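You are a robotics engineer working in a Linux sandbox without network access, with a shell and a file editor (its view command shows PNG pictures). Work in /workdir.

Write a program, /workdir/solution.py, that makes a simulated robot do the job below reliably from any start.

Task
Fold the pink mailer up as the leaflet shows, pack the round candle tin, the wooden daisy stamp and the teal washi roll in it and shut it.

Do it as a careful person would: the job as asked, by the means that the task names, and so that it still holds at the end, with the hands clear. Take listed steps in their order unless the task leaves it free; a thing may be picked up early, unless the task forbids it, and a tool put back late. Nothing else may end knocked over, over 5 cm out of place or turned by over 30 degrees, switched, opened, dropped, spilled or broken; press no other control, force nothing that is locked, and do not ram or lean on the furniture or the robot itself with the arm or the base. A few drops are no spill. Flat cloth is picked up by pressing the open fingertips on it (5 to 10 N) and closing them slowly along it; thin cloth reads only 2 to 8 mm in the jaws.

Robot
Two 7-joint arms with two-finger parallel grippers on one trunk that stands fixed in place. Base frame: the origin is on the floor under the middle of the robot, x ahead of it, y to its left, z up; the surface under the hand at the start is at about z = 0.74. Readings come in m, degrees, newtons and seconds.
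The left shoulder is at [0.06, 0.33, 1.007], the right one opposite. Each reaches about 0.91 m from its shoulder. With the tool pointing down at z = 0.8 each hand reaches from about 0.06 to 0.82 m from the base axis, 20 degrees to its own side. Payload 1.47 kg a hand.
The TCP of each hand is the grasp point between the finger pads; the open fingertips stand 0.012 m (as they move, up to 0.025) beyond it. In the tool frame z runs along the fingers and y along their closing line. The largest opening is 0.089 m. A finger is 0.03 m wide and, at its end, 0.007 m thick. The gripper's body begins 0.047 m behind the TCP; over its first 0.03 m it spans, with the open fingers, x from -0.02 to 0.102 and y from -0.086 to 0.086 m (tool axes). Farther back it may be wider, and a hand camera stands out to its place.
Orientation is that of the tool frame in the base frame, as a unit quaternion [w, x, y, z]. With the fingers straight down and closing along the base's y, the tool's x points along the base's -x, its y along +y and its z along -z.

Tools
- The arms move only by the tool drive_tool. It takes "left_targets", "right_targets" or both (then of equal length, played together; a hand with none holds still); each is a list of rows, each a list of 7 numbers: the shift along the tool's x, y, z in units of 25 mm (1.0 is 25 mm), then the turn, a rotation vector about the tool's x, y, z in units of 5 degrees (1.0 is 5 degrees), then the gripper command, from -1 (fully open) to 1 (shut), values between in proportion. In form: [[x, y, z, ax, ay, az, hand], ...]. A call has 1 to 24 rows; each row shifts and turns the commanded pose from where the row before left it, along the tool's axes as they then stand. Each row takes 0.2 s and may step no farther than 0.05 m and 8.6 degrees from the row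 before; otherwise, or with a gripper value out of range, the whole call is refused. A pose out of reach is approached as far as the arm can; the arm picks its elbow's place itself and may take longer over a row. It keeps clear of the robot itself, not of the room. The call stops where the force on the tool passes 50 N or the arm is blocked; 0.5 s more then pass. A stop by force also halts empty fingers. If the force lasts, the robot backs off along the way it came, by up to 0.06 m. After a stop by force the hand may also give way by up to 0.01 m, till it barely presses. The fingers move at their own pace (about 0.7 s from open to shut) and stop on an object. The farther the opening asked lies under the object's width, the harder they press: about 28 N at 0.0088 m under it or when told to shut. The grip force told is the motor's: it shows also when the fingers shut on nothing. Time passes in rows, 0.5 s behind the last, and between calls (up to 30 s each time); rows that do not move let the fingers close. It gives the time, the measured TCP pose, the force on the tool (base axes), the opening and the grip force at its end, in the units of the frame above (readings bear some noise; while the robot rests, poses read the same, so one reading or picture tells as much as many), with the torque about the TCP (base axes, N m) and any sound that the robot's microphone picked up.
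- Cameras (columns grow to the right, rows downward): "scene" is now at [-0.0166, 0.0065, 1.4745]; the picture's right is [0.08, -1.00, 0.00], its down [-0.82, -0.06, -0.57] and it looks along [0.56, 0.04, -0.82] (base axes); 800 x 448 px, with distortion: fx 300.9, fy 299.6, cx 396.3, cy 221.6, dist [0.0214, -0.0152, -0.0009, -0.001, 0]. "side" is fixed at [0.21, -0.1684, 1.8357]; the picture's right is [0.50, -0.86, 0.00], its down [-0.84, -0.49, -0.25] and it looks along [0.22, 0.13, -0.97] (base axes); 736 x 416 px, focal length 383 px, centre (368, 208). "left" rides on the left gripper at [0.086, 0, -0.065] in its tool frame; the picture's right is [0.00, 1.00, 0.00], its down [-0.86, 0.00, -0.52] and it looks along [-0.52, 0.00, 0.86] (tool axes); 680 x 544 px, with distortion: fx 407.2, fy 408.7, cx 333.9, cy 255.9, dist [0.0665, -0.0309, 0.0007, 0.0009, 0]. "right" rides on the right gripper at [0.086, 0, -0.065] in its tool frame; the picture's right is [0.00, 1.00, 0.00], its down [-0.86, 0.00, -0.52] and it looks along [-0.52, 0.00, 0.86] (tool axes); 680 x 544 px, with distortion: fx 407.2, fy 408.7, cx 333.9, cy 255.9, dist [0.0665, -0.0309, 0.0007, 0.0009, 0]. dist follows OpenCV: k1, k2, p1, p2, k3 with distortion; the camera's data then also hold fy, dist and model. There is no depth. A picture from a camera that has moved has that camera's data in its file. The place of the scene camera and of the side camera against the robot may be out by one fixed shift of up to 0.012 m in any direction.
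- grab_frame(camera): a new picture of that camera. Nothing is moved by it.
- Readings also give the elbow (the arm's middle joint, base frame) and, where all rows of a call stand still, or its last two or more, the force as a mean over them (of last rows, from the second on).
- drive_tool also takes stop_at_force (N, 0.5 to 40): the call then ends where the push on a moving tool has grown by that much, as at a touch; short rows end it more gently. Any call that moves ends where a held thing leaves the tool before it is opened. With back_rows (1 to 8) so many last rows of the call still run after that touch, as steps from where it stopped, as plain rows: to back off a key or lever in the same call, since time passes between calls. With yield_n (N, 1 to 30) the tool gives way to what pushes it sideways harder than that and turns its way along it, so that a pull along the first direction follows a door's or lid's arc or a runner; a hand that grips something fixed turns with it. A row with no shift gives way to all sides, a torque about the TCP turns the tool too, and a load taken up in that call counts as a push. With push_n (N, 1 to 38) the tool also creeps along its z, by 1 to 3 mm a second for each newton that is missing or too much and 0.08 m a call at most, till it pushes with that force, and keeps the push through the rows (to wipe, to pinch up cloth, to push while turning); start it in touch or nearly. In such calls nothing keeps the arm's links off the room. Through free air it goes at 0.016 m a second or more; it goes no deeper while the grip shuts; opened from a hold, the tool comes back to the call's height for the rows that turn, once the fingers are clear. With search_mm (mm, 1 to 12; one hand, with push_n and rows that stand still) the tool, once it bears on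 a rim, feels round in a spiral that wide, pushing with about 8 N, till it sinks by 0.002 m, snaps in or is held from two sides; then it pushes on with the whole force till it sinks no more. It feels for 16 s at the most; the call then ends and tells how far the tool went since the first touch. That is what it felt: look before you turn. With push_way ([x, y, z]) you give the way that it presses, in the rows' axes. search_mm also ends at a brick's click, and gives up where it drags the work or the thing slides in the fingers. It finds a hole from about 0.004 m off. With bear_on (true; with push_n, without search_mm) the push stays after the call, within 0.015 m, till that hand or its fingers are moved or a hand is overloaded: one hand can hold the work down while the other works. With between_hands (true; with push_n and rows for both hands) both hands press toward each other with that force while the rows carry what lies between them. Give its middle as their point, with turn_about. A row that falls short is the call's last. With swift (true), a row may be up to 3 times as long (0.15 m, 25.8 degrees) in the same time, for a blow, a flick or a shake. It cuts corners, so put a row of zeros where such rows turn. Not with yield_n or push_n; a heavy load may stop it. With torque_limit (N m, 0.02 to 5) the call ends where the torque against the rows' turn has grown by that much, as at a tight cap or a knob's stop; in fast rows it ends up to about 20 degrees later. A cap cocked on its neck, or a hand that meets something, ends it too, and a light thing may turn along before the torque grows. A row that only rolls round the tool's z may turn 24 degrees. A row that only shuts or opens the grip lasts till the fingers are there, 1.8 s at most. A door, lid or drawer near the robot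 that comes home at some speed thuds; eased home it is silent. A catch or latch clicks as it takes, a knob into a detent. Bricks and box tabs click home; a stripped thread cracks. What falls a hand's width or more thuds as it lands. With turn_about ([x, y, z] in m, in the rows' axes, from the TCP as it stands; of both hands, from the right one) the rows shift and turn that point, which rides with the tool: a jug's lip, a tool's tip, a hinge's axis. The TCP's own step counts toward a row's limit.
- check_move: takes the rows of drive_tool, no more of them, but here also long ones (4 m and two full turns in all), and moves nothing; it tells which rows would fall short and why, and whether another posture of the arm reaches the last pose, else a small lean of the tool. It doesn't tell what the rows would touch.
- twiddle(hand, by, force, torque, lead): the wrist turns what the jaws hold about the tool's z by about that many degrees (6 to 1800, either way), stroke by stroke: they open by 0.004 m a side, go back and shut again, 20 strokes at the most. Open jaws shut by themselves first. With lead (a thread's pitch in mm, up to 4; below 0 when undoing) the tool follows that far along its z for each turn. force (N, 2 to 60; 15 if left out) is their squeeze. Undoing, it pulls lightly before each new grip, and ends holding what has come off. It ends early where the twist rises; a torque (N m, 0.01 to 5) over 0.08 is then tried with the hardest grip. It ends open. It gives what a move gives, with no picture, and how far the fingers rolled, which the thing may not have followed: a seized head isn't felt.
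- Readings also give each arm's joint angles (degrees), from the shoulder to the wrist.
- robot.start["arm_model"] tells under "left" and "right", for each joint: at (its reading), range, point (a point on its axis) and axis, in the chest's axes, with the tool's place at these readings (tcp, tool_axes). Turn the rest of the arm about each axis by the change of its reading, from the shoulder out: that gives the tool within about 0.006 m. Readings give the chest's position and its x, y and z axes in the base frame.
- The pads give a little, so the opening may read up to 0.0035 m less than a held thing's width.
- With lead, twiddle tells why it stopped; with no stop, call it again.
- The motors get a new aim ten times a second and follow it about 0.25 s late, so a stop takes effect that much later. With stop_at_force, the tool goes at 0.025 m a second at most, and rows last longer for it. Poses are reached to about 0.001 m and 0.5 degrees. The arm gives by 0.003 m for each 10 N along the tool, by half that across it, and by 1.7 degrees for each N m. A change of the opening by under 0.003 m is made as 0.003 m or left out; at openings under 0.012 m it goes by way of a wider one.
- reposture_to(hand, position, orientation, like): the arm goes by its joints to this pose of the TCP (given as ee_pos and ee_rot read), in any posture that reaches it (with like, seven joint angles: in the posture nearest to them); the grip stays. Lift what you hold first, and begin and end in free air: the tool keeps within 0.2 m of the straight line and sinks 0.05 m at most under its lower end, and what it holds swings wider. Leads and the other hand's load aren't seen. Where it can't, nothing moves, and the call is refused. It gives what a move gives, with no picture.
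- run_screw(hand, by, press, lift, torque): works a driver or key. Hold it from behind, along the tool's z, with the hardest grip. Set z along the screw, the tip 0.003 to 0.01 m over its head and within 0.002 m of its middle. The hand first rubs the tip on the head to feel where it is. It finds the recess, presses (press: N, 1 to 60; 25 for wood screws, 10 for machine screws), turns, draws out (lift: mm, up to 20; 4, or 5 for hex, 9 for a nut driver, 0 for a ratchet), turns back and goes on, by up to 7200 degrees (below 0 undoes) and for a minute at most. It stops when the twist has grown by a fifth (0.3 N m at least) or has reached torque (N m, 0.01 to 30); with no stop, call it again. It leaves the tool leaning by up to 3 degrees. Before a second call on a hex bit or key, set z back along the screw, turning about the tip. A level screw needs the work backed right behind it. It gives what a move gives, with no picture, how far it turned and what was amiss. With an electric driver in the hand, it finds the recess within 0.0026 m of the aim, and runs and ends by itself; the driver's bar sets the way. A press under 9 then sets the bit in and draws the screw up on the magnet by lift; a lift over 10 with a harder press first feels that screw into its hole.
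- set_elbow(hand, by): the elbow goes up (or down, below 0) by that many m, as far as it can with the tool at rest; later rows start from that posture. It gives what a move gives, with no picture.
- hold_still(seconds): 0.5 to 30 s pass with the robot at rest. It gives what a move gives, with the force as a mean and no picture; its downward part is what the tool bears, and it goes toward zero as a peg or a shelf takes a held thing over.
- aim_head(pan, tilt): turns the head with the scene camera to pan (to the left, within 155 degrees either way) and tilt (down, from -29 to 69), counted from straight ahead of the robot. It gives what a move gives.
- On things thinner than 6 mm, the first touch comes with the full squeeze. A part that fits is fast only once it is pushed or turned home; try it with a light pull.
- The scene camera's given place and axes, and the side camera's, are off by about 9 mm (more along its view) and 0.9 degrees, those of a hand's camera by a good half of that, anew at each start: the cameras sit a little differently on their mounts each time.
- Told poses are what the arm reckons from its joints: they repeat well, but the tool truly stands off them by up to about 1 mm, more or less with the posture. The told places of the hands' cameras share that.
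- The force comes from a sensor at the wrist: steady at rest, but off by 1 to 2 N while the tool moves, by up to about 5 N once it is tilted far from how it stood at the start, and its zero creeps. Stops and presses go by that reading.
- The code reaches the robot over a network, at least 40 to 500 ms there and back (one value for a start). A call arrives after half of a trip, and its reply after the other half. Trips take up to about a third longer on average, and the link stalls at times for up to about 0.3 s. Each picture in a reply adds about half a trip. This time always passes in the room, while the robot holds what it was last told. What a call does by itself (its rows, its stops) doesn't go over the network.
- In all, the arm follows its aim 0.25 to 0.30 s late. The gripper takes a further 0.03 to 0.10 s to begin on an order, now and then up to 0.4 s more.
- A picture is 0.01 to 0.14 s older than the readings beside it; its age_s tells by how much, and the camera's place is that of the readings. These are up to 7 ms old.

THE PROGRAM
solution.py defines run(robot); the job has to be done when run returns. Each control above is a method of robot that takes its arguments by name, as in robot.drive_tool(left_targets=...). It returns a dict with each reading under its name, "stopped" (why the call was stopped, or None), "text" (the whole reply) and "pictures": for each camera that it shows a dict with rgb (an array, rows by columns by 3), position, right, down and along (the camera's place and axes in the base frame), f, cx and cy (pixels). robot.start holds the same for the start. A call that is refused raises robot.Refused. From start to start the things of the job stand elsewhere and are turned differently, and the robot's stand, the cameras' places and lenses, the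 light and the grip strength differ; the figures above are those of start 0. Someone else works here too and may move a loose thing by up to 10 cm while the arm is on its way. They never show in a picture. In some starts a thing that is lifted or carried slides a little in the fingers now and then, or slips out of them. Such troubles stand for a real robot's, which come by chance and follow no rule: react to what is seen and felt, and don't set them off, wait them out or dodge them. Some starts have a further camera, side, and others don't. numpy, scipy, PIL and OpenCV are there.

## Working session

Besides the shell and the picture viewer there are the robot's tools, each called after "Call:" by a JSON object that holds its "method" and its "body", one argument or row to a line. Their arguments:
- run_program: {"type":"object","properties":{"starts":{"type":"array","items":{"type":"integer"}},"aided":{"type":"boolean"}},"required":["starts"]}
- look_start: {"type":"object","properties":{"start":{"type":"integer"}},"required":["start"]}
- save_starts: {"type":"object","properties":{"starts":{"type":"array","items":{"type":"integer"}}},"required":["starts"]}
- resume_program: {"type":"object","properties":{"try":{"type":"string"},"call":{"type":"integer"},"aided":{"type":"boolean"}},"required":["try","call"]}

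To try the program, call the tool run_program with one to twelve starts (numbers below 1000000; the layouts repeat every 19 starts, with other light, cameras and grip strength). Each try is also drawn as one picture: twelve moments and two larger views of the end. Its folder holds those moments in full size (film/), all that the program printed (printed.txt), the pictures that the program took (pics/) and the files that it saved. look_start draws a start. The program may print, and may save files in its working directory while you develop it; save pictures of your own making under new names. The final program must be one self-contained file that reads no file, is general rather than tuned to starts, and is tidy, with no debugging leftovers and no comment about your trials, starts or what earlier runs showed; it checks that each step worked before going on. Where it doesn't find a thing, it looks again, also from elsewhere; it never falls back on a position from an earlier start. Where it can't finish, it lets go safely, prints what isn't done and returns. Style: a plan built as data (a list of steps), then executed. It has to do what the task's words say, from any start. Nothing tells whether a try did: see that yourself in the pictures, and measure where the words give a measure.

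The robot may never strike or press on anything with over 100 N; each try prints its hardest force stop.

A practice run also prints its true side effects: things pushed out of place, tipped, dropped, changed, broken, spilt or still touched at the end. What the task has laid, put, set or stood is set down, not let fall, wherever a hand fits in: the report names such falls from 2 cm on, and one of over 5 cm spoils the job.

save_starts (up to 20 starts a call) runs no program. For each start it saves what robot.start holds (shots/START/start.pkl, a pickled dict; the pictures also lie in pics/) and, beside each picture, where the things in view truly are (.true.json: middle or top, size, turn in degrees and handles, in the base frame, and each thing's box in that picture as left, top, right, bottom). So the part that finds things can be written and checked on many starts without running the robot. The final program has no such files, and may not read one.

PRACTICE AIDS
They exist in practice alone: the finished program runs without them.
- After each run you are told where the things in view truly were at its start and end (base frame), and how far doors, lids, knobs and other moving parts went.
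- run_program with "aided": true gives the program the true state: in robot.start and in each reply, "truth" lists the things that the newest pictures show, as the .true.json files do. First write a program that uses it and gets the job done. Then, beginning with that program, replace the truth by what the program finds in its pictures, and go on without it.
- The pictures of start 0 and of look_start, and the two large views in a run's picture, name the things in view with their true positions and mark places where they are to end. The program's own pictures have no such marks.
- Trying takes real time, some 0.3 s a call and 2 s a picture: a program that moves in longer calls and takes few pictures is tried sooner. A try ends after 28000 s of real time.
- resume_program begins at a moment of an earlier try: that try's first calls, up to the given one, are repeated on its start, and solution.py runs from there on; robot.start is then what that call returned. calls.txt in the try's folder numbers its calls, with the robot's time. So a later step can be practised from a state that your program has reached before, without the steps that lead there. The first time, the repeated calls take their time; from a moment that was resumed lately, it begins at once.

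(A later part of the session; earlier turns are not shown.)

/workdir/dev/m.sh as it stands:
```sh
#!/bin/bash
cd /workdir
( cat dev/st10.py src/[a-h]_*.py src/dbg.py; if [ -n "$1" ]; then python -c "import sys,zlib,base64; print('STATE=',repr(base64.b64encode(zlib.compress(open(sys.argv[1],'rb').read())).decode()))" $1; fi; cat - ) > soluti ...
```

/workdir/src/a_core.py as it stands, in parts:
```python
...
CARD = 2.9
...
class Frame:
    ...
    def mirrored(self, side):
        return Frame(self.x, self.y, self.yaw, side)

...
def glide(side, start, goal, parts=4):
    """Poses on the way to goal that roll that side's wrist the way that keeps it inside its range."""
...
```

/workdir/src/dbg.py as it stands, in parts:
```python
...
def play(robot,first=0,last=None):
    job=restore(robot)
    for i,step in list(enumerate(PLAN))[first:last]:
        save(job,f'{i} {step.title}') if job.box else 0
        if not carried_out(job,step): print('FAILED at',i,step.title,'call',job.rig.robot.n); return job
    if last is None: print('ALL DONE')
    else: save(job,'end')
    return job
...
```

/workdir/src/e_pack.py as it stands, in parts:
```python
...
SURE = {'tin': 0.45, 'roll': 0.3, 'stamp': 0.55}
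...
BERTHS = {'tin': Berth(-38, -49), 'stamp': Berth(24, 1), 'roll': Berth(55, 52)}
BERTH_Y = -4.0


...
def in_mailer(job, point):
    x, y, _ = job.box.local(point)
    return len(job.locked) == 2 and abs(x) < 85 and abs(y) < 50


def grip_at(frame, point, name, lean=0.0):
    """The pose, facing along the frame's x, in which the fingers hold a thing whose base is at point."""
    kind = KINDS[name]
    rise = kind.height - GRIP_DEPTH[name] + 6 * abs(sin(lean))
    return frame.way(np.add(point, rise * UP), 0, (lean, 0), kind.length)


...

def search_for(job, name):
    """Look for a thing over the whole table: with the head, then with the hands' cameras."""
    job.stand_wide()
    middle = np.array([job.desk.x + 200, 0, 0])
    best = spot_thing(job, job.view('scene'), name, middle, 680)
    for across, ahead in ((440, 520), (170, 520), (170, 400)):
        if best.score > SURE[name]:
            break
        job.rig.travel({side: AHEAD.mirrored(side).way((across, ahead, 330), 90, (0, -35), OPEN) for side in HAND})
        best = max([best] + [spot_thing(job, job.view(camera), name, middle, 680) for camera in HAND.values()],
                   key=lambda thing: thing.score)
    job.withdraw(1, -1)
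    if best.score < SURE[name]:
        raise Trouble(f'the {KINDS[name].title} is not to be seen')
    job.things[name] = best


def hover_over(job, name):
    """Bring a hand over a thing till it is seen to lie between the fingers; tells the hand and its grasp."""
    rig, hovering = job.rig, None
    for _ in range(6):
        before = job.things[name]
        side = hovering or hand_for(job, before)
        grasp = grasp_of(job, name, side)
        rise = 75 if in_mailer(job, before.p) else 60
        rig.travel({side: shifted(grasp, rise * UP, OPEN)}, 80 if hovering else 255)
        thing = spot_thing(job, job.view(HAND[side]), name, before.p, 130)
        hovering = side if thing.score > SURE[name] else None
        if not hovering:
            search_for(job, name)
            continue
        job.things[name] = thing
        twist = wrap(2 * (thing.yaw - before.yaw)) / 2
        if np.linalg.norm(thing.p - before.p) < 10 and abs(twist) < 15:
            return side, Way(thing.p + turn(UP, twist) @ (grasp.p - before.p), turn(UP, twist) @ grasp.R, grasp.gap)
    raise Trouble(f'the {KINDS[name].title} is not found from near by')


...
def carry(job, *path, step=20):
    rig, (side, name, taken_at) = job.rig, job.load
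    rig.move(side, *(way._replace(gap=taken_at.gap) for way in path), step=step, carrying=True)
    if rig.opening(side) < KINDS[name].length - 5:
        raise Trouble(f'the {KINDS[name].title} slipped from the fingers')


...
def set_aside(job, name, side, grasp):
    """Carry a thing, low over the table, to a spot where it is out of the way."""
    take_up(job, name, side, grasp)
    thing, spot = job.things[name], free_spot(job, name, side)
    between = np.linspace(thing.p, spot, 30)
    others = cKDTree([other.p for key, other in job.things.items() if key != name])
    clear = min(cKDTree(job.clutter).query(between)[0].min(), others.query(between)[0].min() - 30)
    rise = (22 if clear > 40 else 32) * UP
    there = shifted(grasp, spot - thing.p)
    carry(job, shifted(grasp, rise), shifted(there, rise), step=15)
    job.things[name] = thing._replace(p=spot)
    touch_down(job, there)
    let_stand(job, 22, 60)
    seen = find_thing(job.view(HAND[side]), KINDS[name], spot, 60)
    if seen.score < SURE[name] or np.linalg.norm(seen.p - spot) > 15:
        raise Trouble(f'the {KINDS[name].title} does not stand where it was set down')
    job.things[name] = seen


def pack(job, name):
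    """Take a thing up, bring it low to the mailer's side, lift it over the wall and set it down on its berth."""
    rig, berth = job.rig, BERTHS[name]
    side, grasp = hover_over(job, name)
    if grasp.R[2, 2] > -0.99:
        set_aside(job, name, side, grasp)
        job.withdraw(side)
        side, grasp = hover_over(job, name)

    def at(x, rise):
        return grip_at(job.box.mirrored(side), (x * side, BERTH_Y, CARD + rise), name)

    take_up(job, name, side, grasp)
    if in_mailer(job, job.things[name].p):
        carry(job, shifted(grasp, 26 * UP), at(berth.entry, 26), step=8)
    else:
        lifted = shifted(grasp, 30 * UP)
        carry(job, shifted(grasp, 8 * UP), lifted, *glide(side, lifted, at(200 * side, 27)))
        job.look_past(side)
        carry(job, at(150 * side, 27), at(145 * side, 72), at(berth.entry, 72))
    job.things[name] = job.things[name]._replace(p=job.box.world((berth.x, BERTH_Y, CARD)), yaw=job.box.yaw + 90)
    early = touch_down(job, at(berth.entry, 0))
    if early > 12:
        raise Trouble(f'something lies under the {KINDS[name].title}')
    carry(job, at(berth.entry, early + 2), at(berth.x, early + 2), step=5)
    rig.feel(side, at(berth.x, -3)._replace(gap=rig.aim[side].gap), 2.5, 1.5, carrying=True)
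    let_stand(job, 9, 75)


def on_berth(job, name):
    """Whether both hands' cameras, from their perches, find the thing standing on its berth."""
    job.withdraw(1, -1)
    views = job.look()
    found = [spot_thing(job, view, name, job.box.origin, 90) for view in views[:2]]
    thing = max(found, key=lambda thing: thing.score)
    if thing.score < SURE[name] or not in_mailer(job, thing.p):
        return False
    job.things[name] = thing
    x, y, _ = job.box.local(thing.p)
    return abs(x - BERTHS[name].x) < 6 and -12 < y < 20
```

```bash
cd /workdir; python - <<'E'
import re
p='src/e_pack.py'; s=open(p).read()
s=s.replace('''def search_for(job, name):''','''def convincing(name, thing, expected):
    """A fainter likeness will do at the place where the thing is expected."""
    return thing.score > SURE[name] * (0.6 if np.linalg.norm((thing.p - expected)[:2]) < 15 else 1.0)


def search_for(job, name):''')
s=s.replace("hovering = side if thing.score > SURE[name] else None","hovering = side if convincing(name, thing, before.p) else None")
s=s.replace("if seen.score < SURE[name] or np.linalg.norm(seen.p - spot) > 15:","if not convincing(name, seen, spot) or np.linalg.norm(seen.p - spot) > 15:")
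s=s.replace("if thing.score < SURE[name] or not in_mailer(job, thing.p):","if not convincing(name, thing, job.things[name].p) or not in_mailer(job, thing.p):")
s=s.replace('''    def at(x, rise):
        return grip_at(job.box.mirrored(side), (x * side, BERTH_Y, CARD + rise), name)''','''    def at(x, rise, y=BERTH_Y):
        return grip_at(job.box.mirrored(side), (x * side, y, CARD + rise), name)''')
s=s.replace('''*glide(side, lifted, at(200 * side, 27)))''','''*glide(side, lifted, at(200 * side, 27, CLEAR_OF_WING)))''')
s=s.replace('''carry(job, at(150 * side, 27), at(145 * side, 72), at(berth.entry, 72))''','''carry(job, *(at(x, rise, CLEAR_OF_WING) for x, rise in ((150 * side, 27), (145 * side, 72), (berth.entry, 72))),
              at(berth.entry, 72))''')
s=s.replace("BERTH_Y = -4.0\n","BERTH_Y, CLEAR_OF_WING = -4.0, -45.0\n")
open(p,'w').write(s)
E
dev/m.sh runs/077_start2/state387.pkl <<'E'
def run(robot): play(robot, 17)
E
```

```text
(no output)
```

Call:
{"method": "resume_program", "body": {
  "try": "077_start2",
  "call": 387,
  "aided": true
}}

```text
start 2: the program ran to its end; ended at 880 s after 88 calls; force stops 0; side effects: none; picture: runs/079_start2/film.png
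truly, at the start (base frame, m): pink mailer middle [0.568, 0.226, 0.741], turned -72.0 degrees; round candle tin middle [0.714, -0.148, 0.751], turned -16.0 degrees; pink mailer inside top [0.571, 0.228, 0.743], turned -72.0 degrees; wooden daisy stamp middle [0.685, 0.548, 0.749], turned 164.0 degrees; washi roll middle [0.531, -0.097, 0.748], turned -130.0 degrees; pink mailer left front ear middle [0.451, 0.315, 0.741], turned to -0.0 degrees (shut 90.0, open 0.0); pink mailer left outer wall middle [0.529, 0.348, 0.741], turned to -0.0 degrees (shut 90.0, open 0.0); pink mailer left wall top middle [0.519, 0.379, 0.741], turned to 0.0 degrees (shut 90.0, open 0.0); pink mailer left inner wall middle [0.51, 0.409, 0.741], turned to 0.0 degrees (shut 90.0, open 0.0); pink mailer front wall middle [0.486, 0.201, 0.741], turned to 0.0 degrees (shut 90.0, open 0.0); pink mailer left back ear middle [0.612, 0.366, 0.741], turned to 0.0 degrees (shut 90.0, open 0.0); washi roll middle [0.57, 0.46, 0.748], turned 0.0 degrees; pink mailer right front ear middle [0.524, 0.087, 0.741], turned to -0.0 degrees (shut 90.0, open 0.0); pink mailer back wall middle [0.649, 0.252, 0.741], turned to -0.0 degrees (shut 90.0, open 0.0); pink mailer right inner wall middle [0.626, 0.044, 0.741], turned to 0.0 degrees (shut 90.0, open 0.0); pink mailer right wall top middle [0.616, 0.074, 0.741], turned to 0.0 degrees (shut 90.0, open 0.0)
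truly, at the end (base frame, m): pink mailer middle [0.531, 0.032, 0.741], turned -92.0 degrees; round candle tin middle [0.53, 0.083, 0.754], turned -93.0 degrees; pink mailer inside top [0.535, 0.032, 0.743], turned -92.0 degrees; wooden daisy stamp middle [0.529, 0.032, 0.752], turned 178.0 degrees; washi roll middle [0.527, -0.018, 0.751], turned 156.0 degrees; pink mailer right wall top middle [0.529, -0.063, 0.799], turned to 91.9 degrees (shut 90.0, open 0.0); pink mailer left wall top middle [0.534, 0.128, 0.799], turned to 93.0 degrees (shut 90.0, open 0.0); pink mailer right lid wing middle [0.529, -0.055, 0.776], turned to 89.4 degrees (shut 90.0, open 0.0); pink mailer right outer wall middle [0.528, -0.066, 0.771], turned to 89.5 degrees (shut 90.0, open 0.0); pink mailer left lid wing middle [0.535, 0.119, 0.776], turned to 90.0 degrees (shut 90.0, open 0.0); pink mailer left outer wall middle [0.534, 0.131, 0.771], turned to 89.5 degrees (shut 90.0, open 0.0); pink mailer right back ear middle [0.56, -0.064, 0.769], turned to 89.5 degrees (shut 90.0, open 0.0); pink mailer right inner wall middle [0.529, -0.059, 0.771], turned to 87.4 degrees (shut 90.0, open 0.0); pink mailer left inner wall middle [0.534, 0.124, 0.771], turned to 86.2 degrees (shut 90.0, open 0.0); pink mailer left back ear middle [0.565, 0.127, 0.769], turned to 89.5 degrees (shut 90.0, open 0.0); pink mailer left front ear middle [0.502, 0.128, 0.769], turned to 89.5 degrees (shut 90.0, open 0.0)
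truly, parts that move: pink mailer left front ear turns from 90 (shut) to 0 (open) degrees: -0 at the start, -72.8 to 158.2 on the way, 89.5 at the end; pink mailer left outer wall turns from 90 (shut) to 0 (open) degrees: -0 at the start, -0 to 90 on the way, 89.5 at the end; pink mailer left wall top turns from 90 (shut) to 0 (open) degrees: 0 at the start, 0 to 98.9 on the way, 93 at the end; pink mailer left inner wall turns from 90 (shut) to 0 (open) degrees: 0 at the start, 0 to 108 on the way, 86.2 at the end; pink mailer front wall turns from 90 (shut) to 0 (open) degrees: 0 at the start, 0 to 159.6 on the way, 89.3 at the end; pink mailer left back ear turns from 90 (shut) to 0 (open) degrees: 0 at the start, -65.3 to 168.9 on the way, 89.5 at the end; pink mailer right front ear turns from 90 (shut) to 0 (open) degrees: -0 at the start, -72.8 to 155.7 on the way, 89.5 at the end; pink mailer back wall turns from 90 (shut) to 0 (open) degrees: -0 at the start, -0 to 156.9 on the way, 91.1 at the end
ALL DONE
```

View /workdir/runs/079_start2/film.png

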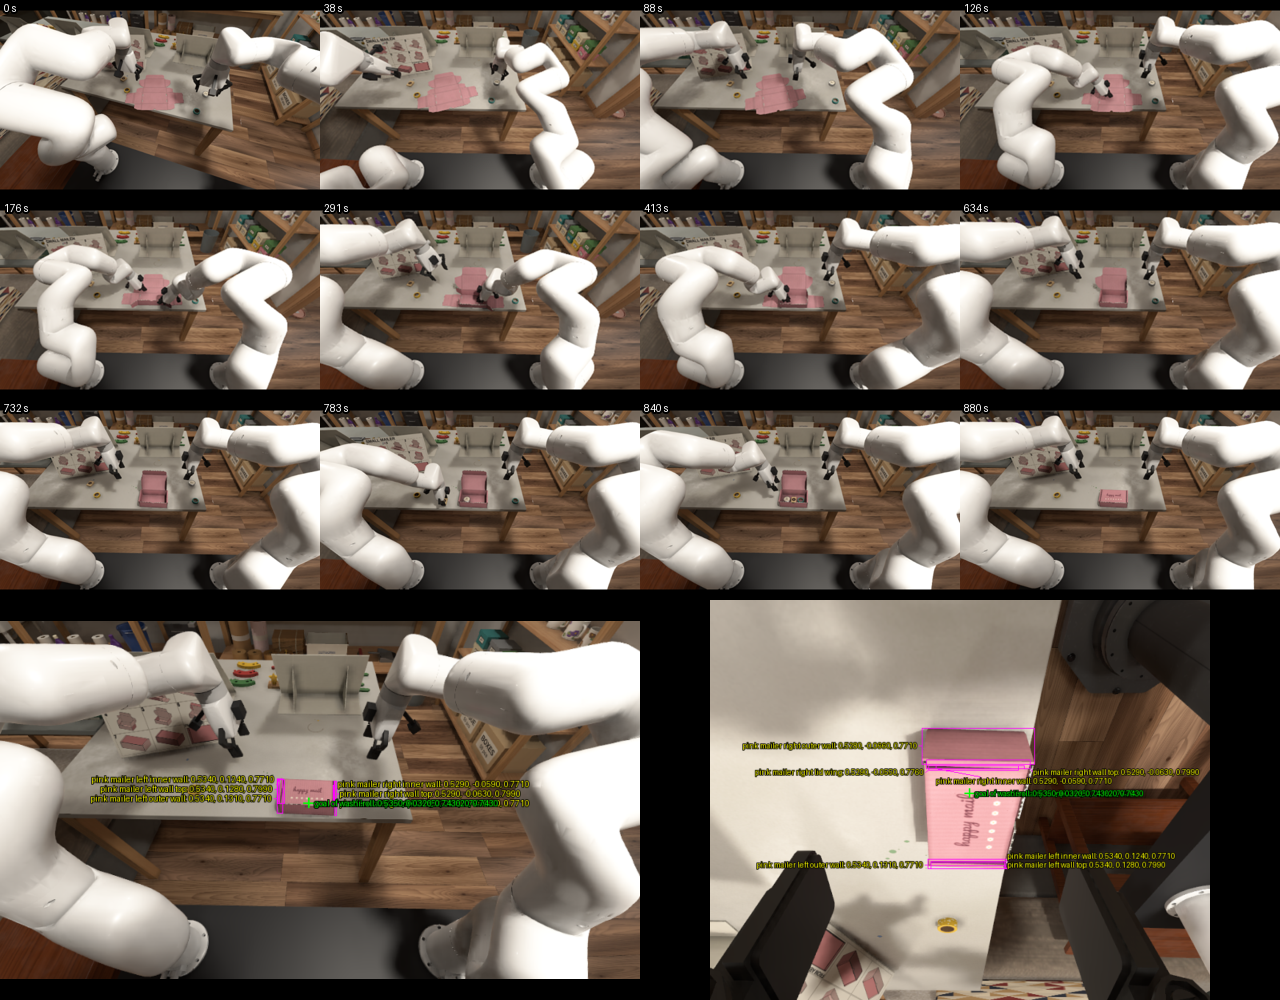

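```bash
cd /workdir; cat runs/079_start2/log.txt; tail -n 12 runs/079_start2/printed.txt | cut -c1-600; ls runs/079_start2
```

```text
#387 17 pack the round candle tin
   #389 tin right [709, -272, 740] s=0.72 ('err', [0, -1, 0], '')
 #395 [530, 33, -92] err [-0.4, 1.1, 0.0]  
 #407 [530, 33, -92] err [0.1, 1.2, -0.2]  
   #407 tin left [528, 81, 740] s=0.50 ('err', [-1, -2, -3], '')
   #407 tin left [529, 84, 743] s=0.49 ('err', [0, 1, 0], '')
   #407 tin right [529, 85, 740] s=0.71 ('err', [0, 2, -3], '')
   #407 tin right [529, 82, 743] s=0.72 ('err', [0, -1, 0], '')
#407 18 pack the wooden daisy stamp
   #409 stamp left [686, 548, 740] s=0.41 ('err', [1, 0, 0], -1)
 #415 [530, 33, -92] err [-0.5, 1.9, -0.3]  
 #427 [531, 32, -92] err [-0.5, 1.4, 0.0]  
   #427 stamp left [528, 31, 740] s=0.79 ('err', [0, -1, -3], -1)
   #427 stamp left [528, 34, 743] s=0.79 ('err', [0, 2, 0], -1)
   #427 stamp right [528, 36, 740] s=0.65 ('err', [0, 4, -3], -1)
   #427 stamp right [529, 32, 743] s=0.65 ('err', [1, 0, 0], -1)
#427 19 pack the teal washi roll
   #429 roll right [530, -271, 740] s=0.84 ('err', [0, -1, 0], '')
 #435 [531, 32, -92] err [-1.0, 1.5, 0.3]  
 #447 [531, 32, -92] err [-0.6, 1.5, 0.1]  
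   #447 roll left [527, -19, 740] s=0.78 ('err', [0, -1, -3], '')
   #447 roll left [527, -15, 743] s=0.80 ('err', [0, 3, 0], '')
   #447 roll right [528, -13, 740] s=0.37 ('err', [1, 5, -3], '')
   #447 roll right [528, -16, 743] s=0.37 ('err', [1, 2, 0], '')
#447 20 shut the lid
 #450 [531, 32, -92] err [-1.3, 2.2, 0.1] lid=-35 
 #456 [531, 32, -92] err [-1.4, 2.4, -0.1]  
   LEFT 468 row 4 (left hand): th
 #475 [531, 32, -92] err [-1.0, 1.3, -0.0]  ~lid=90 ~tuck=85
ALL DONE
calls.txt
film
film.png
item389.pkl
item407.pkl
item409.pkl
item427.pkl
item429.pkl
item447.pkl
log.txt
look395.pkl
look407.pkl
look415.pkl
look427.pkl
look435.pkl
look447.pkl
look450.pkl
look456.pkl
look475.pkl
pics
printed.txt
solution.py
state387.pkl
state407.pkl
state427.pkl
state447.pkl
```

```bash
cd /workdir; cp -r src old/src3; dev/m.sh <<'E'
def run(robot): play(robot)
E
```

```text
(no output)
```

Call:
{"method": "run_program", "body": {
  "starts": [0,1,3,4],
  "aided": true
}}

```text
start 0: the program ran to its end; ended at 740 s after 419 calls; force stops 0; side effects: none; picture: runs/080_start0/film.png
truly, at the start (base frame, m): pink mailer middle [0.528, 0.032, 0.741], turned -117.0 degrees; round candle tin middle [0.417, -0.233, 0.751], turned -50.0 degrees; pink mailer inside top [0.531, 0.03, 0.743], turned -117.0 degrees; wooden daisy stamp middle [0.438, 0.4, 0.749], turned 62.0 degrees; washi roll middle [0.431, -0.35, 0.748], turned -132.0 degrees; pink mailer front wall middle [0.451, 0.07, 0.741], turned to 0.0 degrees (shut 90.0, open 0.0); pink mailer left front ear middle [0.506, 0.177, 0.741], turned to -0.0 degrees (shut 90.0, open 0.0); pink mailer left outer wall middle [0.585, 0.146, 0.741], turned to -0.0 degrees (shut 90.0, open 0.0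); pink mailer left wall top middle [0.599, 0.175, 0.741], turned to 0.0 degrees (shut 90.0, open 0.0); pink mailer right front ear middle [0.399, -0.037, 0.741], turned to -0.0 degrees (shut 90.0, open 0.0); washi roll middle [0.42, 0.31, 0.748], turned 0.0 degrees; pink mailer left inner wall middle [0.614, 0.203, 0.741], turned to 0.0 degrees (shut 90.0, open 0.0); pink mailer back wall middle [0.604, -0.007, 0.741], turned to -0.0 degrees (shut 90.0, open 0.0); pink mailer right outer wall middle [0.47, -0.082, 0.741], turned to -0.0 degrees (shut 90.0, open 0.0); pink mailer left back ear middle [0.657, 0.101, 0.741], turned to 0.0 degrees (shut 90.0, open 0.0); pink mailer right wall top middle [0.456, -0.111, 0.741], turned to 0.0 degrees (shut 90.0, open 0.0)
truly, at the end (base frame, m): pink mailer middle [0.498, -0.092, 0.741], turned -92.0 degrees; round candle tin middle [0.357, -0.393, 0.751], turned -48.0 degrees; pink mailer inside top [0.502, -0.092, 0.743], turned -92.0 degrees; wooden daisy stamp middle [0.438, 0.4, 0.749], turned 62.0 degrees; washi roll middle [0.452, -0.381, 0.748], turned -132.0 degrees; pink mailer right lid wing middle [0.593, -0.204, 0.842], turned to 0.3 degrees (shut 90.0, open 0.0); pink mailer left lid wing middle [0.601, 0.013, 0.842], turned to 0.1 degrees (shut 90.0, open 0.0); pink mailer right inner wall middle [0.494, -0.197, 0.801], turned to 69.0 degrees (shut 90.0, open 0.0); pink mailer right wall top middle [0.493, -0.226, 0.791], turned to 45.7 degrees (shut 90.0, open 0.0); pink mailer tuck flap middle [0.648, -0.097, 0.902], turned to -0.0 degrees (shut 90.0, open 0.0); pink mailer right back ear middle [0.529, -0.192, 0.772], turned to 81.7 degrees (shut 90.0, open 0.0); pink mailer right outer wall middle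 [0.493, -0.208, 0.765], turned to 52.0 degrees (shut 90.0, open 0.0); pink mailer lid middle [0.596, -0.095, 0.841], turned to -33.8 degrees (shut 90.0, open 0.0); pink mailer right front ear middle [0.459, -0.189, 0.772], turned to 81.8 degrees (shut 90.0, open 0.0); pink mailer left back ear middle [0.536, 0.005, 0.772], turned to 81.4 degrees (shut 90.0, open 0.0); pink mailer left front ear middle [0.466, 0.008, 0.772], turned to 80.2 degrees (shut 90.0, open 0.0)
truly, parts that move: pink mailer front wall turns from 90 (shut) to 0 (open) degrees: 0 at the start, 0 to 159.9 on the way, 83.6 at the end; pink mailer left front ear turns from 90 (shut) to 0 (open) degrees: -0 at the start, -74 to 157.1 on the way, 80.2 at the end; pink mailer left outer wall turns from 90 (shut) to 0 (open) degrees: -0 at the start, -0 to 3.9 on the way, 0.1 at the end; pink mailer left wall top turns from 90 (shut) to 0 (open) degrees: 0 at the start, -0.1 to 0 on the way, -0.1 at the end; pink mailer right front ear turns from 90 (shut) to 0 (open) degrees: -0 at the start, -74 to 157.4 on the way, 81.8 at the end; pink mailer left inner wall turns from 90 (shut) to 0 (open) degrees: 0 at the start, -0.1 to 0 on the way, -0.1 at the end; pink mailer back wall turns from 90 (shut) to 0 (open) degrees: -0 at the start, -0 to 156.4 on the way, 83.5 at the end; pink mailer right outer wall turns from 90 (shut) to 0 (open) degrees: -0 at the start, -0 to 90.8 on the way, 52 at the end
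slide the blank to the table's edge: the fingers did not close on the round candle tin
   (call 22 )
slide the blank to the table's edge: not so yet
crease the right side: not so yet
fold and lock the right side: not so yet
fold and lock the right side: the inner wall did not come down against the ears
   (call 339 )
fold and lock the right side: not so yet
fold and lock the right side: the inner wall did not come down against the ears
   (call 375 )
fold and lock the right side: not so yet
fold and lock the right side: the inner wall did not come down against the ears
   (call 408 )
fold and lock the right side: not so yet
FAILED at 11 fold and lock the right side call 419

start 1: the program ran to its end; ended at 876 s after 475 calls; force stops 0; side effects: none; picture: runs/080_start1/film.png
truly, at the start (base frame, m): pink mailer middle [0.515, 0.097, 0.741], turned -101.0 degrees; round candle tin middle [0.401, -0.287, 0.751], turned -136.0 degrees; pink mailer inside top [0.519, 0.096, 0.743], turned -101.0 degrees; wooden daisy stamp middle [0.546, 0.38, 0.749], turned 160.0 degrees; washi roll middle [0.575, -0.146, 0.748], turned 87.0 degrees; pink mailer right inner wall middle [0.478, -0.091, 0.741], turned to 0.0 degrees (shut 90.0, open 0.0); pink mailer left front ear middle [0.456, 0.23, 0.741], turned to -0.0 degrees (shut 90.0, open 0.0); pink mailer right wall top middle [0.484, -0.06, 0.741], turned to 0.0 degrees (shut 90.0, open 0.0); pink mailer front wall middle [0.432, 0.113, 0.741], turned to 0.0 degrees (shut 90.0, open 0.0); pink mailer right outer wall middle [0.491, -0.028, 0.741], turned to -0.0 degrees (shut 90.0, open 0.0); pink mailer left outer wall middle [0.54, 0.222, 0.741], turned to -0.0 degrees (shut 90.0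, open 0.0); pink mailer right front ear middle [0.41, -0.005, 0.741], turned to -0.0 degrees (shut 90.0, open 0.0); pink mailer left wall top middle [0.546, 0.254, 0.741], turned to 0.0 degrees (shut 90.0, open 0.0); pink mailer left inner wall middle [0.552, 0.285, 0.741], turned to 0.0 degrees (shut 90.0, open 0.0); washi roll middle [0.47, 0.36, 0.748], turned 0.0 degrees; pink mailer right back ear middle [0.575, -0.037, 0.741], turned to 0.0 degrees (shut 90.0, open 0.0)
truly, at the end (base frame, m): pink mailer middle [0.498, -0.001, 0.741], turned -92.0 degrees; round candle tin middle [0.496, 0.049, 0.754], turned -152.0 degrees; pink mailer inside top [0.502, -0.001, 0.743], turned -92.0 degrees; wooden daisy stamp middle [0.495, -0.002, 0.752], turned 179.0 degrees; washi roll middle [0.494, -0.053, 0.751], turned 65.0 degrees; pink mailer left wall top middle [0.501, 0.094, 0.799], turned to 93.7 degrees (shut 90.0, open 0.0); pink mailer right wall top middle [0.496, -0.096, 0.8], turned to 90.1 degrees (shut 90.0, open 0.0); pink mailer left lid wing middle [0.501, 0.086, 0.776], turned to 89.4 degrees (shut 90.0, open 0.0); pink mailer left outer wall middle [0.501, 0.098, 0.771], turned to 89.5 degrees (shut 90.0, open 0.0); pink mailer right lid wing middle [0.496, -0.088, 0.776], turned to 88.9 degrees (shut 90.0, open 0.0); pink mailer right outer wall middle [0.496, -0.099, 0.771], turned to 89.5 degrees (shut 90.0, open 0.0); pink mailer left inner wall middle [0.501, 0.091, 0.771], turned to 85.6 degrees (shut 90.0, open 0.0); pink mailer right back ear middle [0.527, -0.097, 0.769], turned to 89.5 degrees (shut 90.0, open 0.0); pink mailer left back ear middle [0.532, 0.093, 0.769], turned to 89.5 degrees (shut 90.0, open 0.0); pink mailer right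 inner wall middle [0.496, -0.092, 0.771], turned to 89.1 degrees (shut 90.0, open 0.0); pink mailer left front ear middle [0.469, 0.095, 0.769], turned to 89.5 degrees (shut 90.0, open 0.0)
truly, parts that move: pink mailer right inner wall turns from 90 (shut) to 0 (open) degrees: 0 at the start, 0 to 109.7 on the way, 89.1 at the end; pink mailer left front ear turns from 90 (shut) to 0 (open) degrees: -0 at the start, -72.3 to 162 on the way, 89.5 at the end; pink mailer right wall top turns from 90 (shut) to 0 (open) degrees: 0 at the start, 0 to 91.8 on the way, 90.1 at the end; pink mailer front wall turns from 90 (shut) to 0 (open) degrees: 0 at the start, 0 to 159.4 on the way, 89.3 at the end; pink mailer right outer wall turns from 90 (shut) to 0 (open) degrees: -0 at the start, -0 to 90.2 on the way, 89.5 at the end; pink mailer left outer wall turns from 90 (shut) to 0 (open) degrees: -0 at the start, -0 to 90.4 on the way, 89.5 at the end; pink mailer right front ear turns from 90 (shut) to 0 (open) degrees: -0 at the start, -72.3 to 155.3 on the way, 89.5 at the end; pink mailer left wall top turns from 90 (shut) to 0 (open) degrees: 0 at the start, 0 to 99.4 on the way, 93.7 at the end
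ALL DONE

start 3: the program ran to its end; ended at 980 s after 525 calls; force stops 0; side effects: none; picture: runs/080_start3/film.png
truly, at the start (base frame, m): pink mailer middle [0.574, 0.062, 0.741], turned -80.0 degrees; round candle tin middle [0.734, -0.223, 0.751], turned 158.0 degrees; pink mailer inside top [0.578, 0.063, 0.743], turned -80.0 degrees; wooden daisy stamp middle [0.54, 0.435, 0.749], turned 167.0 degrees; washi roll middle [0.591, -0.33, 0.748], turned 46.0 degrees; pink mailer left front ear middle [0.471, 0.166, 0.741], turned to -0.0 degrees (shut 90.0, open 0.0); pink mailer left outer wall middle [0.553, 0.188, 0.741], turned to -0.0 degrees (shut 90.0, open 0.0); pink mailer front wall middle [0.49, 0.047, 0.741], turned to 0.0 degrees (shut 90.0, open 0.0); pink mailer left wall top middle [0.547, 0.219, 0.741], turned to 0.0 degrees (shut 90.0, open 0.0); pink mailer left inner wall middle [0.542, 0.251, 0.741], turned to 0.0 degrees (shut 90.0, open 0.0); pink mailer left back ear middle [0.637, 0.194, 0.741], turned to 0.0 degrees (shut 90.0, open 0.0); washi roll middle [0.52, 0.36, 0.748], turned 0.0 degrees; pink mailer back wall middle [0.659, 0.077, 0.741], turned to -0.0 degrees (shut 90.0, open 0.0); pink mailer right front ear middle [0.512, -0.07, 0.741], turned to -0.0 degrees (shut 90.0, open 0.0); pink mailer right outer wall middle [0.596, -0.064, 0.741], turned to -0.0 degrees (shut 90.0, open 0.0); pink mailer left lid wing middle [0.724, 0.198, 0.741], turned to 0.0 degrees (shut 90.0, open 0.0)
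truly, at the end (base frame, m): pink mailer middle [0.493, -0.022, 0.741], turned -88.0 degrees; round candle tin middle [0.486, 0.031, 0.754], turned 146.0 degrees; pink mailer inside top [0.497, -0.022, 0.743], turned -88.0 degrees; wooden daisy stamp middle [0.489, -0.024, 0.752], turned -178.0 degrees; washi roll middle [0.49, -0.072, 0.751], turned 4.0 degrees; pink mailer left wall top middle [0.49, 0.073, 0.8], turned to 89.9 degrees (shut 90.0, open 0.0); pink mailer right wall top middle [0.496, -0.117, 0.799], turned to 92.8 degrees (shut 90.0, open 0.0); pink mailer left lid wing middle [0.491, 0.065, 0.776], turned to 89.1 degrees (shut 90.0, open 0.0); pink mailer left outer wall middle [0.49, 0.077, 0.771], turned to 89.5 degrees (shut 90.0, open 0.0); pink mailer right lid wing middle [0.496, -0.109, 0.776], turned to 89.7 degrees (shut 90.0, open 0.0); pink mailer right outer wall middle [0.496, -0.12, 0.771], turned to 89.5 degrees (shut 90.0, open 0.0); pink mailer left back ear middle [0.521, 0.074, 0.769], turned to 89.5 degrees (shut 90.0, open 0.0); pink mailer left inner wall middle [0.49, 0.069, 0.771], turned to 89.4 degrees (shut 90.0, open 0.0); pink mailer right inner wall middle [0.496, -0.113, 0.771], turned to 86.4 degrees (shut 90.0, open 0.0); pink mailer right back ear middle [0.527, -0.116, 0.769], turned to 89.5 degrees (shut 90.0, open 0.0); pink mailer right front ear middle [0.464, -0.118, 0.769], turned to 89.5 degrees (shut 90.0, open 0.0)
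truly, parts that move: pink mailer left front ear turns from 90 (shut) to 0 (open) degrees: -0 at the start, -73.8 to 156.4 on the way, 89.5 at the end; pink mailer left outer wall turns from 90 (shut) to 0 (open) degrees: -0 at the start, -0 to 90.1 on the way, 89.5 at the end; pink mailer front wall turns from 90 (shut) to 0 (open) degrees: 0 at the start, 0 to 160 on the way, 89.3 at the end; pink mailer left wall top turns from 90 (shut) to 0 (open) degrees: 0 at the start, 0 to 98.5 on the way, 89.9 at the end; pink mailer left inner wall turns from 90 (shut) to 0 (open) degrees: 0 at the start, 0 to 109.8 on the way, 89.4 at the end; pink mailer left back ear turns from 90 (shut) to 0 (open) degrees: 0 at the start, -65.9 to 160.2 on the way, 89.5 at the end; pink mailer back wall turns from 90 (shut) to 0 (open) degrees: -0 at the start, -0 to 157 on the way, 91.1 at the end; pink mailer right front ear turns from 90 (shut) to 0 (open) degrees: -0 at the start, -73.8 to 157 on the way, 89.5 at the end
shut the lid: the card resists more than it should
   (call 464 )
shut the lid: not so yet
shut the lid: the card resists more than it should
   (call 487 )
shut the lid: not so yet
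ALL DONE

start 4: the program ran to its end; ended at 931 s after 530 calls; force stops 0; side effects: none; picture: runs/080_start4/film.png
truly, at the start (base frame, m): pink mailer middle [0.635, 0.1, 0.741], turned 151.0 degrees; round candle tin middle [0.426, -0.18, 0.751], turned 122.0 degrees; pink mailer inside top [0.633, 0.097, 0.743], turned 151.0 degrees; wooden daisy stamp middle [0.605, 0.437, 0.749], turned -54.0 degrees; washi roll middle [0.596, -0.3, 0.748], turned -70.0 degrees; pink mailer tuck flap middle [0.512, -0.117, 0.741], turned to -0.0 degrees (shut 90.0, open 0.0); pink mailer lid middle [0.552, -0.047, 0.741], turned to -0.0 degrees (shut 90.0, open 0.0); pink mailer right lid wing middle [0.457, 0.005, 0.741], turned to 0.0 degrees (shut 90.0, open 0.0); pink mailer right inner wall middle [0.468, 0.194, 0.741], turned to 0.0 degrees (shut 90.0, open 0.0); pink mailer left lid wing middle [0.646, -0.101, 0.741], turned to 0.0 degrees (shut 90.0, open 0.0); pink mailer right wall top middle [0.496, 0.179, 0.741], turned to 0.0 degrees (shut 90.0, open 0.0); pink mailer right outer wall middle [0.524, 0.163, 0.741], turned to -0.0 degrees (shut 90.0, open 0.0); pink mailer back wall middle [0.593, 0.026, 0.741], turned to -0.0 degrees (shut 90.0, open 0.0); pink mailer right back ear middle [0.489, 0.086, 0.741], turned to 0.0 degrees (shut 90.0, open 0.0); pink mailer right front ear middle [0.572, 0.232, 0.741], turned to -0.0 degrees (shut 90.0, open 0.0); washi roll middle [0.47, 0.41, 0.748], turned 0.0 degrees
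truly, at the end (base frame, m): pink mailer middle [0.493, 0.001, 0.741], turned -91.0 degrees; round candle tin middle [0.49, 0.05, 0.754], turned 60.0 degrees; pink mailer inside top [0.497, 0.001, 0.743], turned -91.0 degrees; wooden daisy stamp middle [0.49, 0.002, 0.752], turned -1.0 degrees; pink mailer left wall top middle [0.494, 0.096, 0.799], turned to 93.9 degrees (shut 90.0, open 0.0); pink mailer right wall top middle [0.492, -0.094, 0.799], turned to 91.5 degrees (shut 90.0, open 0.0); pink mailer left lid wing middle [0.495, 0.088, 0.776], turned to 89.4 degrees (shut 90.0, open 0.0); pink mailer left outer wall middle [0.495, 0.099, 0.771], turned to 89.5 degrees (shut 90.0, open 0.0); pink mailer right lid wing middle [0.492, -0.086, 0.776], turned to 89.2 degrees (shut 90.0, open 0.0); pink mailer right outer wall middle [0.492, -0.098, 0.771], turned to 89.5 degrees (shut 90.0, open 0.0); pink mailer left back ear middle [0.525, 0.096, 0.769], turned to 89.5 degrees (shut 90.0, open 0.0); pink mailer left inner wall middle [0.494, 0.092, 0.771], turned to 85.4 degrees (shut 90.0, open 0.0); pink mailer right back ear middle [0.523, -0.095, 0.769], turned to 89.5 degrees (shut 90.0, open 0.0); pink mailer right inner wall middle [0.492, -0.09, 0.771], turned to 87.8 degrees (shut 90.0, open 0.0); pink mailer left front ear middle [0.463, 0.096, 0.77], turned to 89.5 degrees (shut 90.0, open 0.0); pink mailer right front ear middle [0.46, -0.094, 0.77], turned to 89.5 degrees (shut 90.0, open 0.0)
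truly, parts that move: pink mailer tuck flap turns from 90 (shut) to 0 (open) degrees: -0 at the start, -0 to 107.7 on the way, 88.4 at the end; pink mailer lid turns from 90 (shut) to 0 (open) degrees: -0 at the start, -65.6 to 91.2 on the way, 91.2 at the end; pink mailer right lid wing turns from 90 (shut) to 0 (open) degrees: 0 at the start, 0 to 172 on the way, 89.2 at the end; pink mailer right inner wall turns from 90 (shut) to 0 (open) degrees: 0 at the start, 0 to 110 on the way, 87.8 at the end; pink mailer left lid wing turns from 90 (shut) to 0 (open) degrees: 0 at the start, 0 to 172 on the way, 89.4 at the end; pink mailer right wall top turns from 90 (shut) to 0 (open) degrees: 0 at the start, 0 to 92.6 on the way, 91.5 at the end; pink mailer right outer wall turns from 90 (shut) to 0 (open) degrees: -0 at the start, -0 to 90.3 on the way, 89.5 at the end; pink mailer back wall turns from 90 (shut) to 0 (open) degrees: -0 at the start, -0 to 156.8 on the way, 91.2 at the end
pack the wooden daisy stamp: the fingers did not close on the wooden daisy stamp
   (call 458 )
pack the wooden daisy stamp: not so yet
ALL DONE
```

```bash
cd /workdir; cut -c1-200 runs/080_start0/log.txt
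```

```text
#15 1 slide the blank to the table's edge
 #17 [528, 32, -117] err [0.2, -0.0, 0.1]  
   #17 tin scene [414, -232, 740] s=0.65 ('err', [-3, 1, 0], '')
   #17 roll scene [426, -344, 740] s=0.49 ('err', [-5, 6, 0], '')
   #17 stamp scene [440, 398, 740] s=0.89 ('err', [2, -2, 0], 0)
   #19 tin right [417, -233, 740] s=0.65 ('err', [0, 0, 0], '')
   TROUBLE at 22
 #26 [528, 32, -117] err [0.1, -0.0, 0.1]  
   #26 tin scene [416, -282, 740] s=0.64 ('err', [-4, 6, 0], '')
   #26 roll scene [428, -346, 740] s=0.48 ('err', [-3, 4, 0], '')
   #26 stamp scene [440, 398, 740] s=0.89 ('err', [2, -2, 0], 0)
   #28 tin right [419, -288, 740] s=0.64 ('err', [-1, 0, 0], '')
   #37 tin right [357, -392, 740] s=0.63 ('err', [0, 1, 0], '')
   #41 roll right [431, -349, 740] s=0.84 ('err', [0, 1, 0], '')
   #50 roll right [452, -381, 740] s=0.84 ('err', [0, 0, 0], '')
 #54 [528, 32, -117] err [0.2, -0.4, 0.0]  
 #60 [470, -11, -103] err [-0.1, -0.1, 0.1]  
 #66 [418, -54, -90] err [-0.1, -0.3, 0.0]  
 #72 [399, -71, -90] err [-1.3, -0.1, -0.4]  
#72 2 fold up the front wall
 #75 [399, -71, -90] err [-0.5, -1.1, -0.2]  
 #81 [399, -71, -90] err [-0.3, -1.3, -0.1]  
 #97 [404, -71, -88] err [-1.0, 0.6, -0.7] eRF=-36 eLF=-36 ~F=91
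#97 3 crease the back wall
 #100 [404, -71, -88] err [-0.4, 0.7, -0.5] F=88 
 #106 [404, -71, -88] err [-0.3, 0.6, -0.4]  
 #119 [495, -71, -91] err [-0.4, -1.5, -0.3]  ~B=15 ~floor=15
#119 4 fold up the back wall
 #123 [495, -71, -91] err [0.1, -2.2, -0.2] B=16 
 #129 [493, -71, -91] err [0.1, -0.8, -0.1]  
 #149 [491, -71, -91] err [-0.8, 0.4, -0.7] eRB=-35 eLB=-35 lid=-32 ~B=88 ~floor=0
#149 5 fold in the left front ear
 #152 [491, -71, -91] err [-1.6, 0.5, -0.7] B=88 
 #158 [491, -71, -91] err [-1.8, 0.4, -0.8]  
 #170 [492, -71, -92] err [-0.8, -0.2, -0.1] eLF=81(86) 
#170 6 fold in the left back ear
 #173 [492, -71, -92] err [-1.3, -0.0, -0.0] F=80 
 #179 [491, -71, -92] err [-1.4, 0.7, -0.1]  
 #191 [491, -71, -91] err [-0.7, 0.4, -0.7] eLB=82(91) 
#191 7 fold in the right front ear
 #194 [491, -71, -91] err [0.5, 0.1, -0.8] B=80 
 #200 [491, -71, -91] err [0.5, 0.6, -0.9]  
 #212 [491, -71, -91] err [-0.3, -0.0, -0.7] eRF=81(87) 
#212 8 fold in the right back ear
 #215 [491, -71, -91] err [0.6, 0.2, -0.7]  
 #221 [491, -71, -91] err [0.6, 0.5, -0.8]  
 #233 [491, -71, -91] err [-0.4, -0.1, -0.7] eRB=80(87) 
#233 9 set the back wall upright
 #236 [491, -71, -91] err [0.2, -0.3, -0.7] B=76 
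 #242 [491, -71, -91] err [0.3, -0.0, -0.7]  
 #254 [490, -71, -92] err [-0.1, 0.1, 0.1]  ~B=89
#254 10 crease the right side
 #257 [490, -71, -92] err [-1.0, 0.4, 0.2] B=89 
 #267 [498, -71, -92] err [-0.4, 0.3, -0.4]  ~oR=11
 #270 [498, -71, -92] err [-0.6, 0.2, -0.4] F=88 oR=8 B=83 
 #280 [503, -71, -93] err [-1.1, 0.4, 0.0]  ~oR=18
#280 11 fold and lock the right side
 #283 [503, -71, -93] err [-1.1, 0.6, -0.1]  
 #289 [503, -71, -93] err [-1.3, 0.9, -0.2]  
   LEFT 298 row 1 (right hand): t
 #314 [503, -70, -93] err [-0.9, 0.5, -0.2] iR=60(47) tR=42(52) oR=51 
 #317 [503, -70, -93] err [-1.3, 0.6, -0.3] F=84 iR=60(47) 
 #323 [504, -70, -93] err [-1.4, 0.3, -0.4]  
   LEFT 337 row 2 (right hand): t
   TROUBLE at 339
 #350 [502, -68, -94] err [-1.2, 0.1, -0.5] iR=69(43) tR=41(56) 
 #353 [502, -68, -94] err [-1.4, 0.3, -0.8] iR=69(44) 
 #359 [502, -68, -94] err [-1.8, 0.6, -0.9]  
   LEFT 368 row 1 (right hand): t
   TROUBLE at 375
 #383 [500, -78, -94] err [-0.6, 0.3, 0.0] iR=69(42) tR=44(57) 
 #386 [500, -78, -94] err [-1.0, 0.7, -0.2] iR=69(42) 
 #392 [500, -78, -94] err [-1.4, 1.0, -0.3]  
   LEFT 401 row 1 (right hand): t
   TROUBLE at 408
 #419 [498, -92, -92] err [-1.2, 0.0, -0.3] iR=69(38) tR=46(62) 
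```

```bash
cd /workdir; for s in 1 3 4; do echo == $s; awk '/ 9 set the back/,/14 fold the right wing/' runs/080_start$s/log.txt | cut -c1-160; done; sed -n '255,316p' runs/080_start0/calls.txt | cut -c1-150
```

```text
== 1
#209 9 set the back wall upright
 #212 [495, 0, -91] err [1.8, 0.3, -0.5] B=77 
 #218 [495, 0, -91] err [2.0, 0.5, -0.5]  
 #230 [494, 0, -92] err [1.4, -0.2, 0.2]  ~B=90
#230 10 crease the right side
 #233 [494, 0, -92] err [0.8, -0.2, 0.2] B=90 
 #243 [495, -1, -92] err [-0.2, 0.1, 0.3] oR=19 
#243 11 fold and lock the right side
 #246 [495, -1, -92] err [0.7, 0.3, 0.2] F=87 B=86 
 #252 [495, -1, -92] err [0.8, 0.5, 0.2]  
   >> #268 heard: click, click
 #275 [495, -1, -92] err [-0.2, -0.1, 0.3] tR=90 oR=90 eRB=90 iR=89 eRF=90(83) 
#275 12 crease the left side
 #278 [495, -1, -92] err [0.0, 0.3, 0.2]  
 #288 [496, 0, -92] err [0.9, 0.1, 0.1]  ~oL=24
#288 13 fold and lock the left side
 #291 [496, 0, -92] err [0.7, 0.3, 0.2] B=88 F=90 
 #297 [496, 0, -92] err [0.3, 0.2, 0.1]  
   >> #313 heard: click, click
 #320 [496, 0, -92] err [0.8, 0.7, 0.0] tL=94 oL=90 eLB=90 iL=86 
#320 14 fold the right wing
== 3
#208 9 set the back wall upright
 #211 [488, -21, -89] err [1.2, 1.3, -0.1] B=77 
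 #217 [488, -21, -89] err [1.4, 1.1, -0.1]  
 #229 [487, -21, -90] err [-0.0, 0.6, 0.5]  ~B=90
#229 10 crease the right side
 #232 [487, -21, -90] err [-1.4, 0.2, 0.4] B=89 
 #242 [486, -21, -90] err [-0.2, 0.8, 0.6] oR=20 
#242 11 fold and lock the right side
 #245 [486, -21, -90] err [1.8, 1.3, 0.5] B=85 F=87 
 #251 [486, -21, -90] err [2.0, 1.2, 0.6]  
   >> #267 heard: click, click
 #274 [487, -21, -89] err [0.5, 0.1, 0.0] tR=93 oR=90 eRB=90 iR=86 eRF=90(84) 
#274 12 crease the left side
 #277 [487, -21, -89] err [0.8, 0.5, -0.2] B=88 
 #287 [487, -21, -89] err [0.2, 0.5, 0.2]  ~oL=21
#287 13 fold and lock the left side
 #290 [487, -21, -89] err [-0.6, 0.3, 0.3] F=90 
 #296 [487, -21, -89] err [-0.9, 0.4, 0.2]  
   LEFT 306 row 1 (left hand): th
   >> #314 heard: click, click
 #321 [487, -21, -89] err [-0.1, 0.9, 0.2] tL=90(99) oL=90 eLB=90 iL=89 
#321 14 fold the right wing
== 4
#247 9 set the back wall upright
 #250 [490, 1, -91] err [0.5, 1.0, 0.3] B=76 
 #256 [490, 1, -91] err [0.6, 1.1, 0.3]  
 #268 [489, 1, -91] err [-0.1, 0.4, -0.3]  ~B=90
#268 10 crease the right side
 #271 [489, 1, -91] err [-0.7, 0.4, -0.3] B=89 
 #281 [489, 0, -92] err [-0.7, 1.1, 0.5] oR=21 
#281 11 fold and lock the right side
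 #284 [489, 0, -92] err [-0.3, 1.5, 0.4] B=84 F=88 
 #290 [489, 0, -92] err [-0.0, 1.7, 0.3]  
   LEFT 296 row 1 (right hand): t
   >> #308 heard: click, click
 #315 [489, 1, -91] err [0.2, 1.0, -0.4] tR=92 oR=90 eRB=90 iR=88 eRF=90 
#315 12 crease the left side
 #318 [489, 1, -91] err [0.3, 1.5, -0.5] B=88 
 #328 [491, 1, -91] err [0.3, 0.6, -0.2]  ~oL=23
#328 13 fold and lock the left side
 #331 [491, 1, -91] err [0.9, 1.1, 0.1]  
 #337 [491, 1, -91] err [0.5, 0.9, -0.0]  
   LEFT 343 row 1 (left hand): th
   LEFT 346 row 1 (left hand): th
   >> #357 heard: click, click
 #364 [491, 1, -91] err [-0.4, 0.8, -0.2] tL=94 oL=90 eLB=90 iL=85 
#364 14 fold the right wing
255 453.9 s drive_tool
256 454.0 s grab_frame
257 454.2 s grab_frame
258 456.6 s drive_tool
259 458.3 s drive_tool
260 459.5 s drive_tool
261 464.9 s drive_tool
262 466.8 s drive_tool
263 467.8 s drive_tool
264 471.7 s drive_tool
265 471.8 s grab_frame
266 472.0 s grab_frame
267 472.1 s grab_frame
268 475.9 s drive_tool
269 476.0 s grab_frame
270 476.2 s grab_frame
271 478.4 s drive_tool
272 480.1 s drive_tool
273 481.3 s drive_tool
274 486.7 s drive_tool
275 488.5 s drive_tool
276 489.5 s drive_tool
277 492.7 s drive_tool
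278 492.8 s grab_frame
279 493.0 s grab_frame
280 493.2 s grab_frame
281 496.1 s drive_tool
282 496.2 s grab_frame
283 496.4 s grab_frame
284 498.0 s drive_tool
285 499.2 s drive_tool
286 501.0 s drive_tool
287 501.8 s drive_tool
288 501.9 s grab_frame
289 502.1 s grab_frame
290 506.9 s drive_tool
291 511.5 s drive_tool
292 516.9 s drive_tool
293 518.2 s drive_tool
294 519.5 s drive_tool
295 520.9 s drive_tool
296 521.7 s drive_tool
297 523.0 s drive_tool
298 524.5 s drive_tool
299 526.5 s drive_tool
300 527.3 s drive_tool
301 528.1 s drive_tool
302 528.9 s drive_tool
303 530.0 s drive_tool
304 531.0 s drive_tool
305 532.8 s drive_tool
306 533.8 s drive_tool
307 536.0 s drive_tool
308 537.8 s drive_tool
309 541.9 s drive_tool
310 543.5 s drive_tool
311 546.2 s drive_tool
312 546.3 s grab_frame
313 546.5 s grab_frame
314 546.7 s grab_frame
315 549.7 s drive_tool
316 549.8 s grab_frame
```

```bash
cd /workdir; cat dev/mont.py; ls runs/080_start0/pics | sed -n '95,140p' | grep png | tr '\n' ' '; ls runs/080_start0/film
```

```text
import sys,cv2,numpy as np
out=sys.argv[1]; cols=int(sys.argv[2]); w=int(sys.argv[3]); fs=sys.argv[4:]
L=[]
for f in fs:
    i=cv2.imread(f); i=cv2.resize(i,(w,int(i.shape[0]*w/i.shape[1])),interpolation=cv2.INTER_AREA if w<i.shape[1] else cv2.INTER_CUBIC)
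    cv2.putText(i,'/'.join(f.split('/')[-3::2])[:-4],(4,16),0,0.5,(0,255,0),1); L.append(i)
h=max(i.shape[0] for i in L)
L=[np.vstack([i,np.zeros((h-i.shape[0],w,3),np.uint8)]) for i in L]
while len(L)%cols: L.append(np.zeros_like(L[0]))
cv2.imwrite(out,np.vstack([np.hstack(L[i:i+cols]) for i in range(0,len(L),cols)]))
152_scene.png 173_left.png 174_right.png 175_scene.png 177_left.png 178_scene.png 183_left.png 184_scene.png 195_left.png 196_right.png 197_scene.png 199_left.png 200_scene.png 205_left.png 206_scene.png 217_left.png 218_right.png 219_scene.png 221_right.png 222_scene.png 227_right.png 228_scene.png 239_left.png 00_0s.png
01_62s.png
02_124s.png
03_242s.png
04_342s.png
05_389s.png
06_450s.png
07_502s.png
08_591s.png
09_658s.png
10_683s.png
11_740s.png
```

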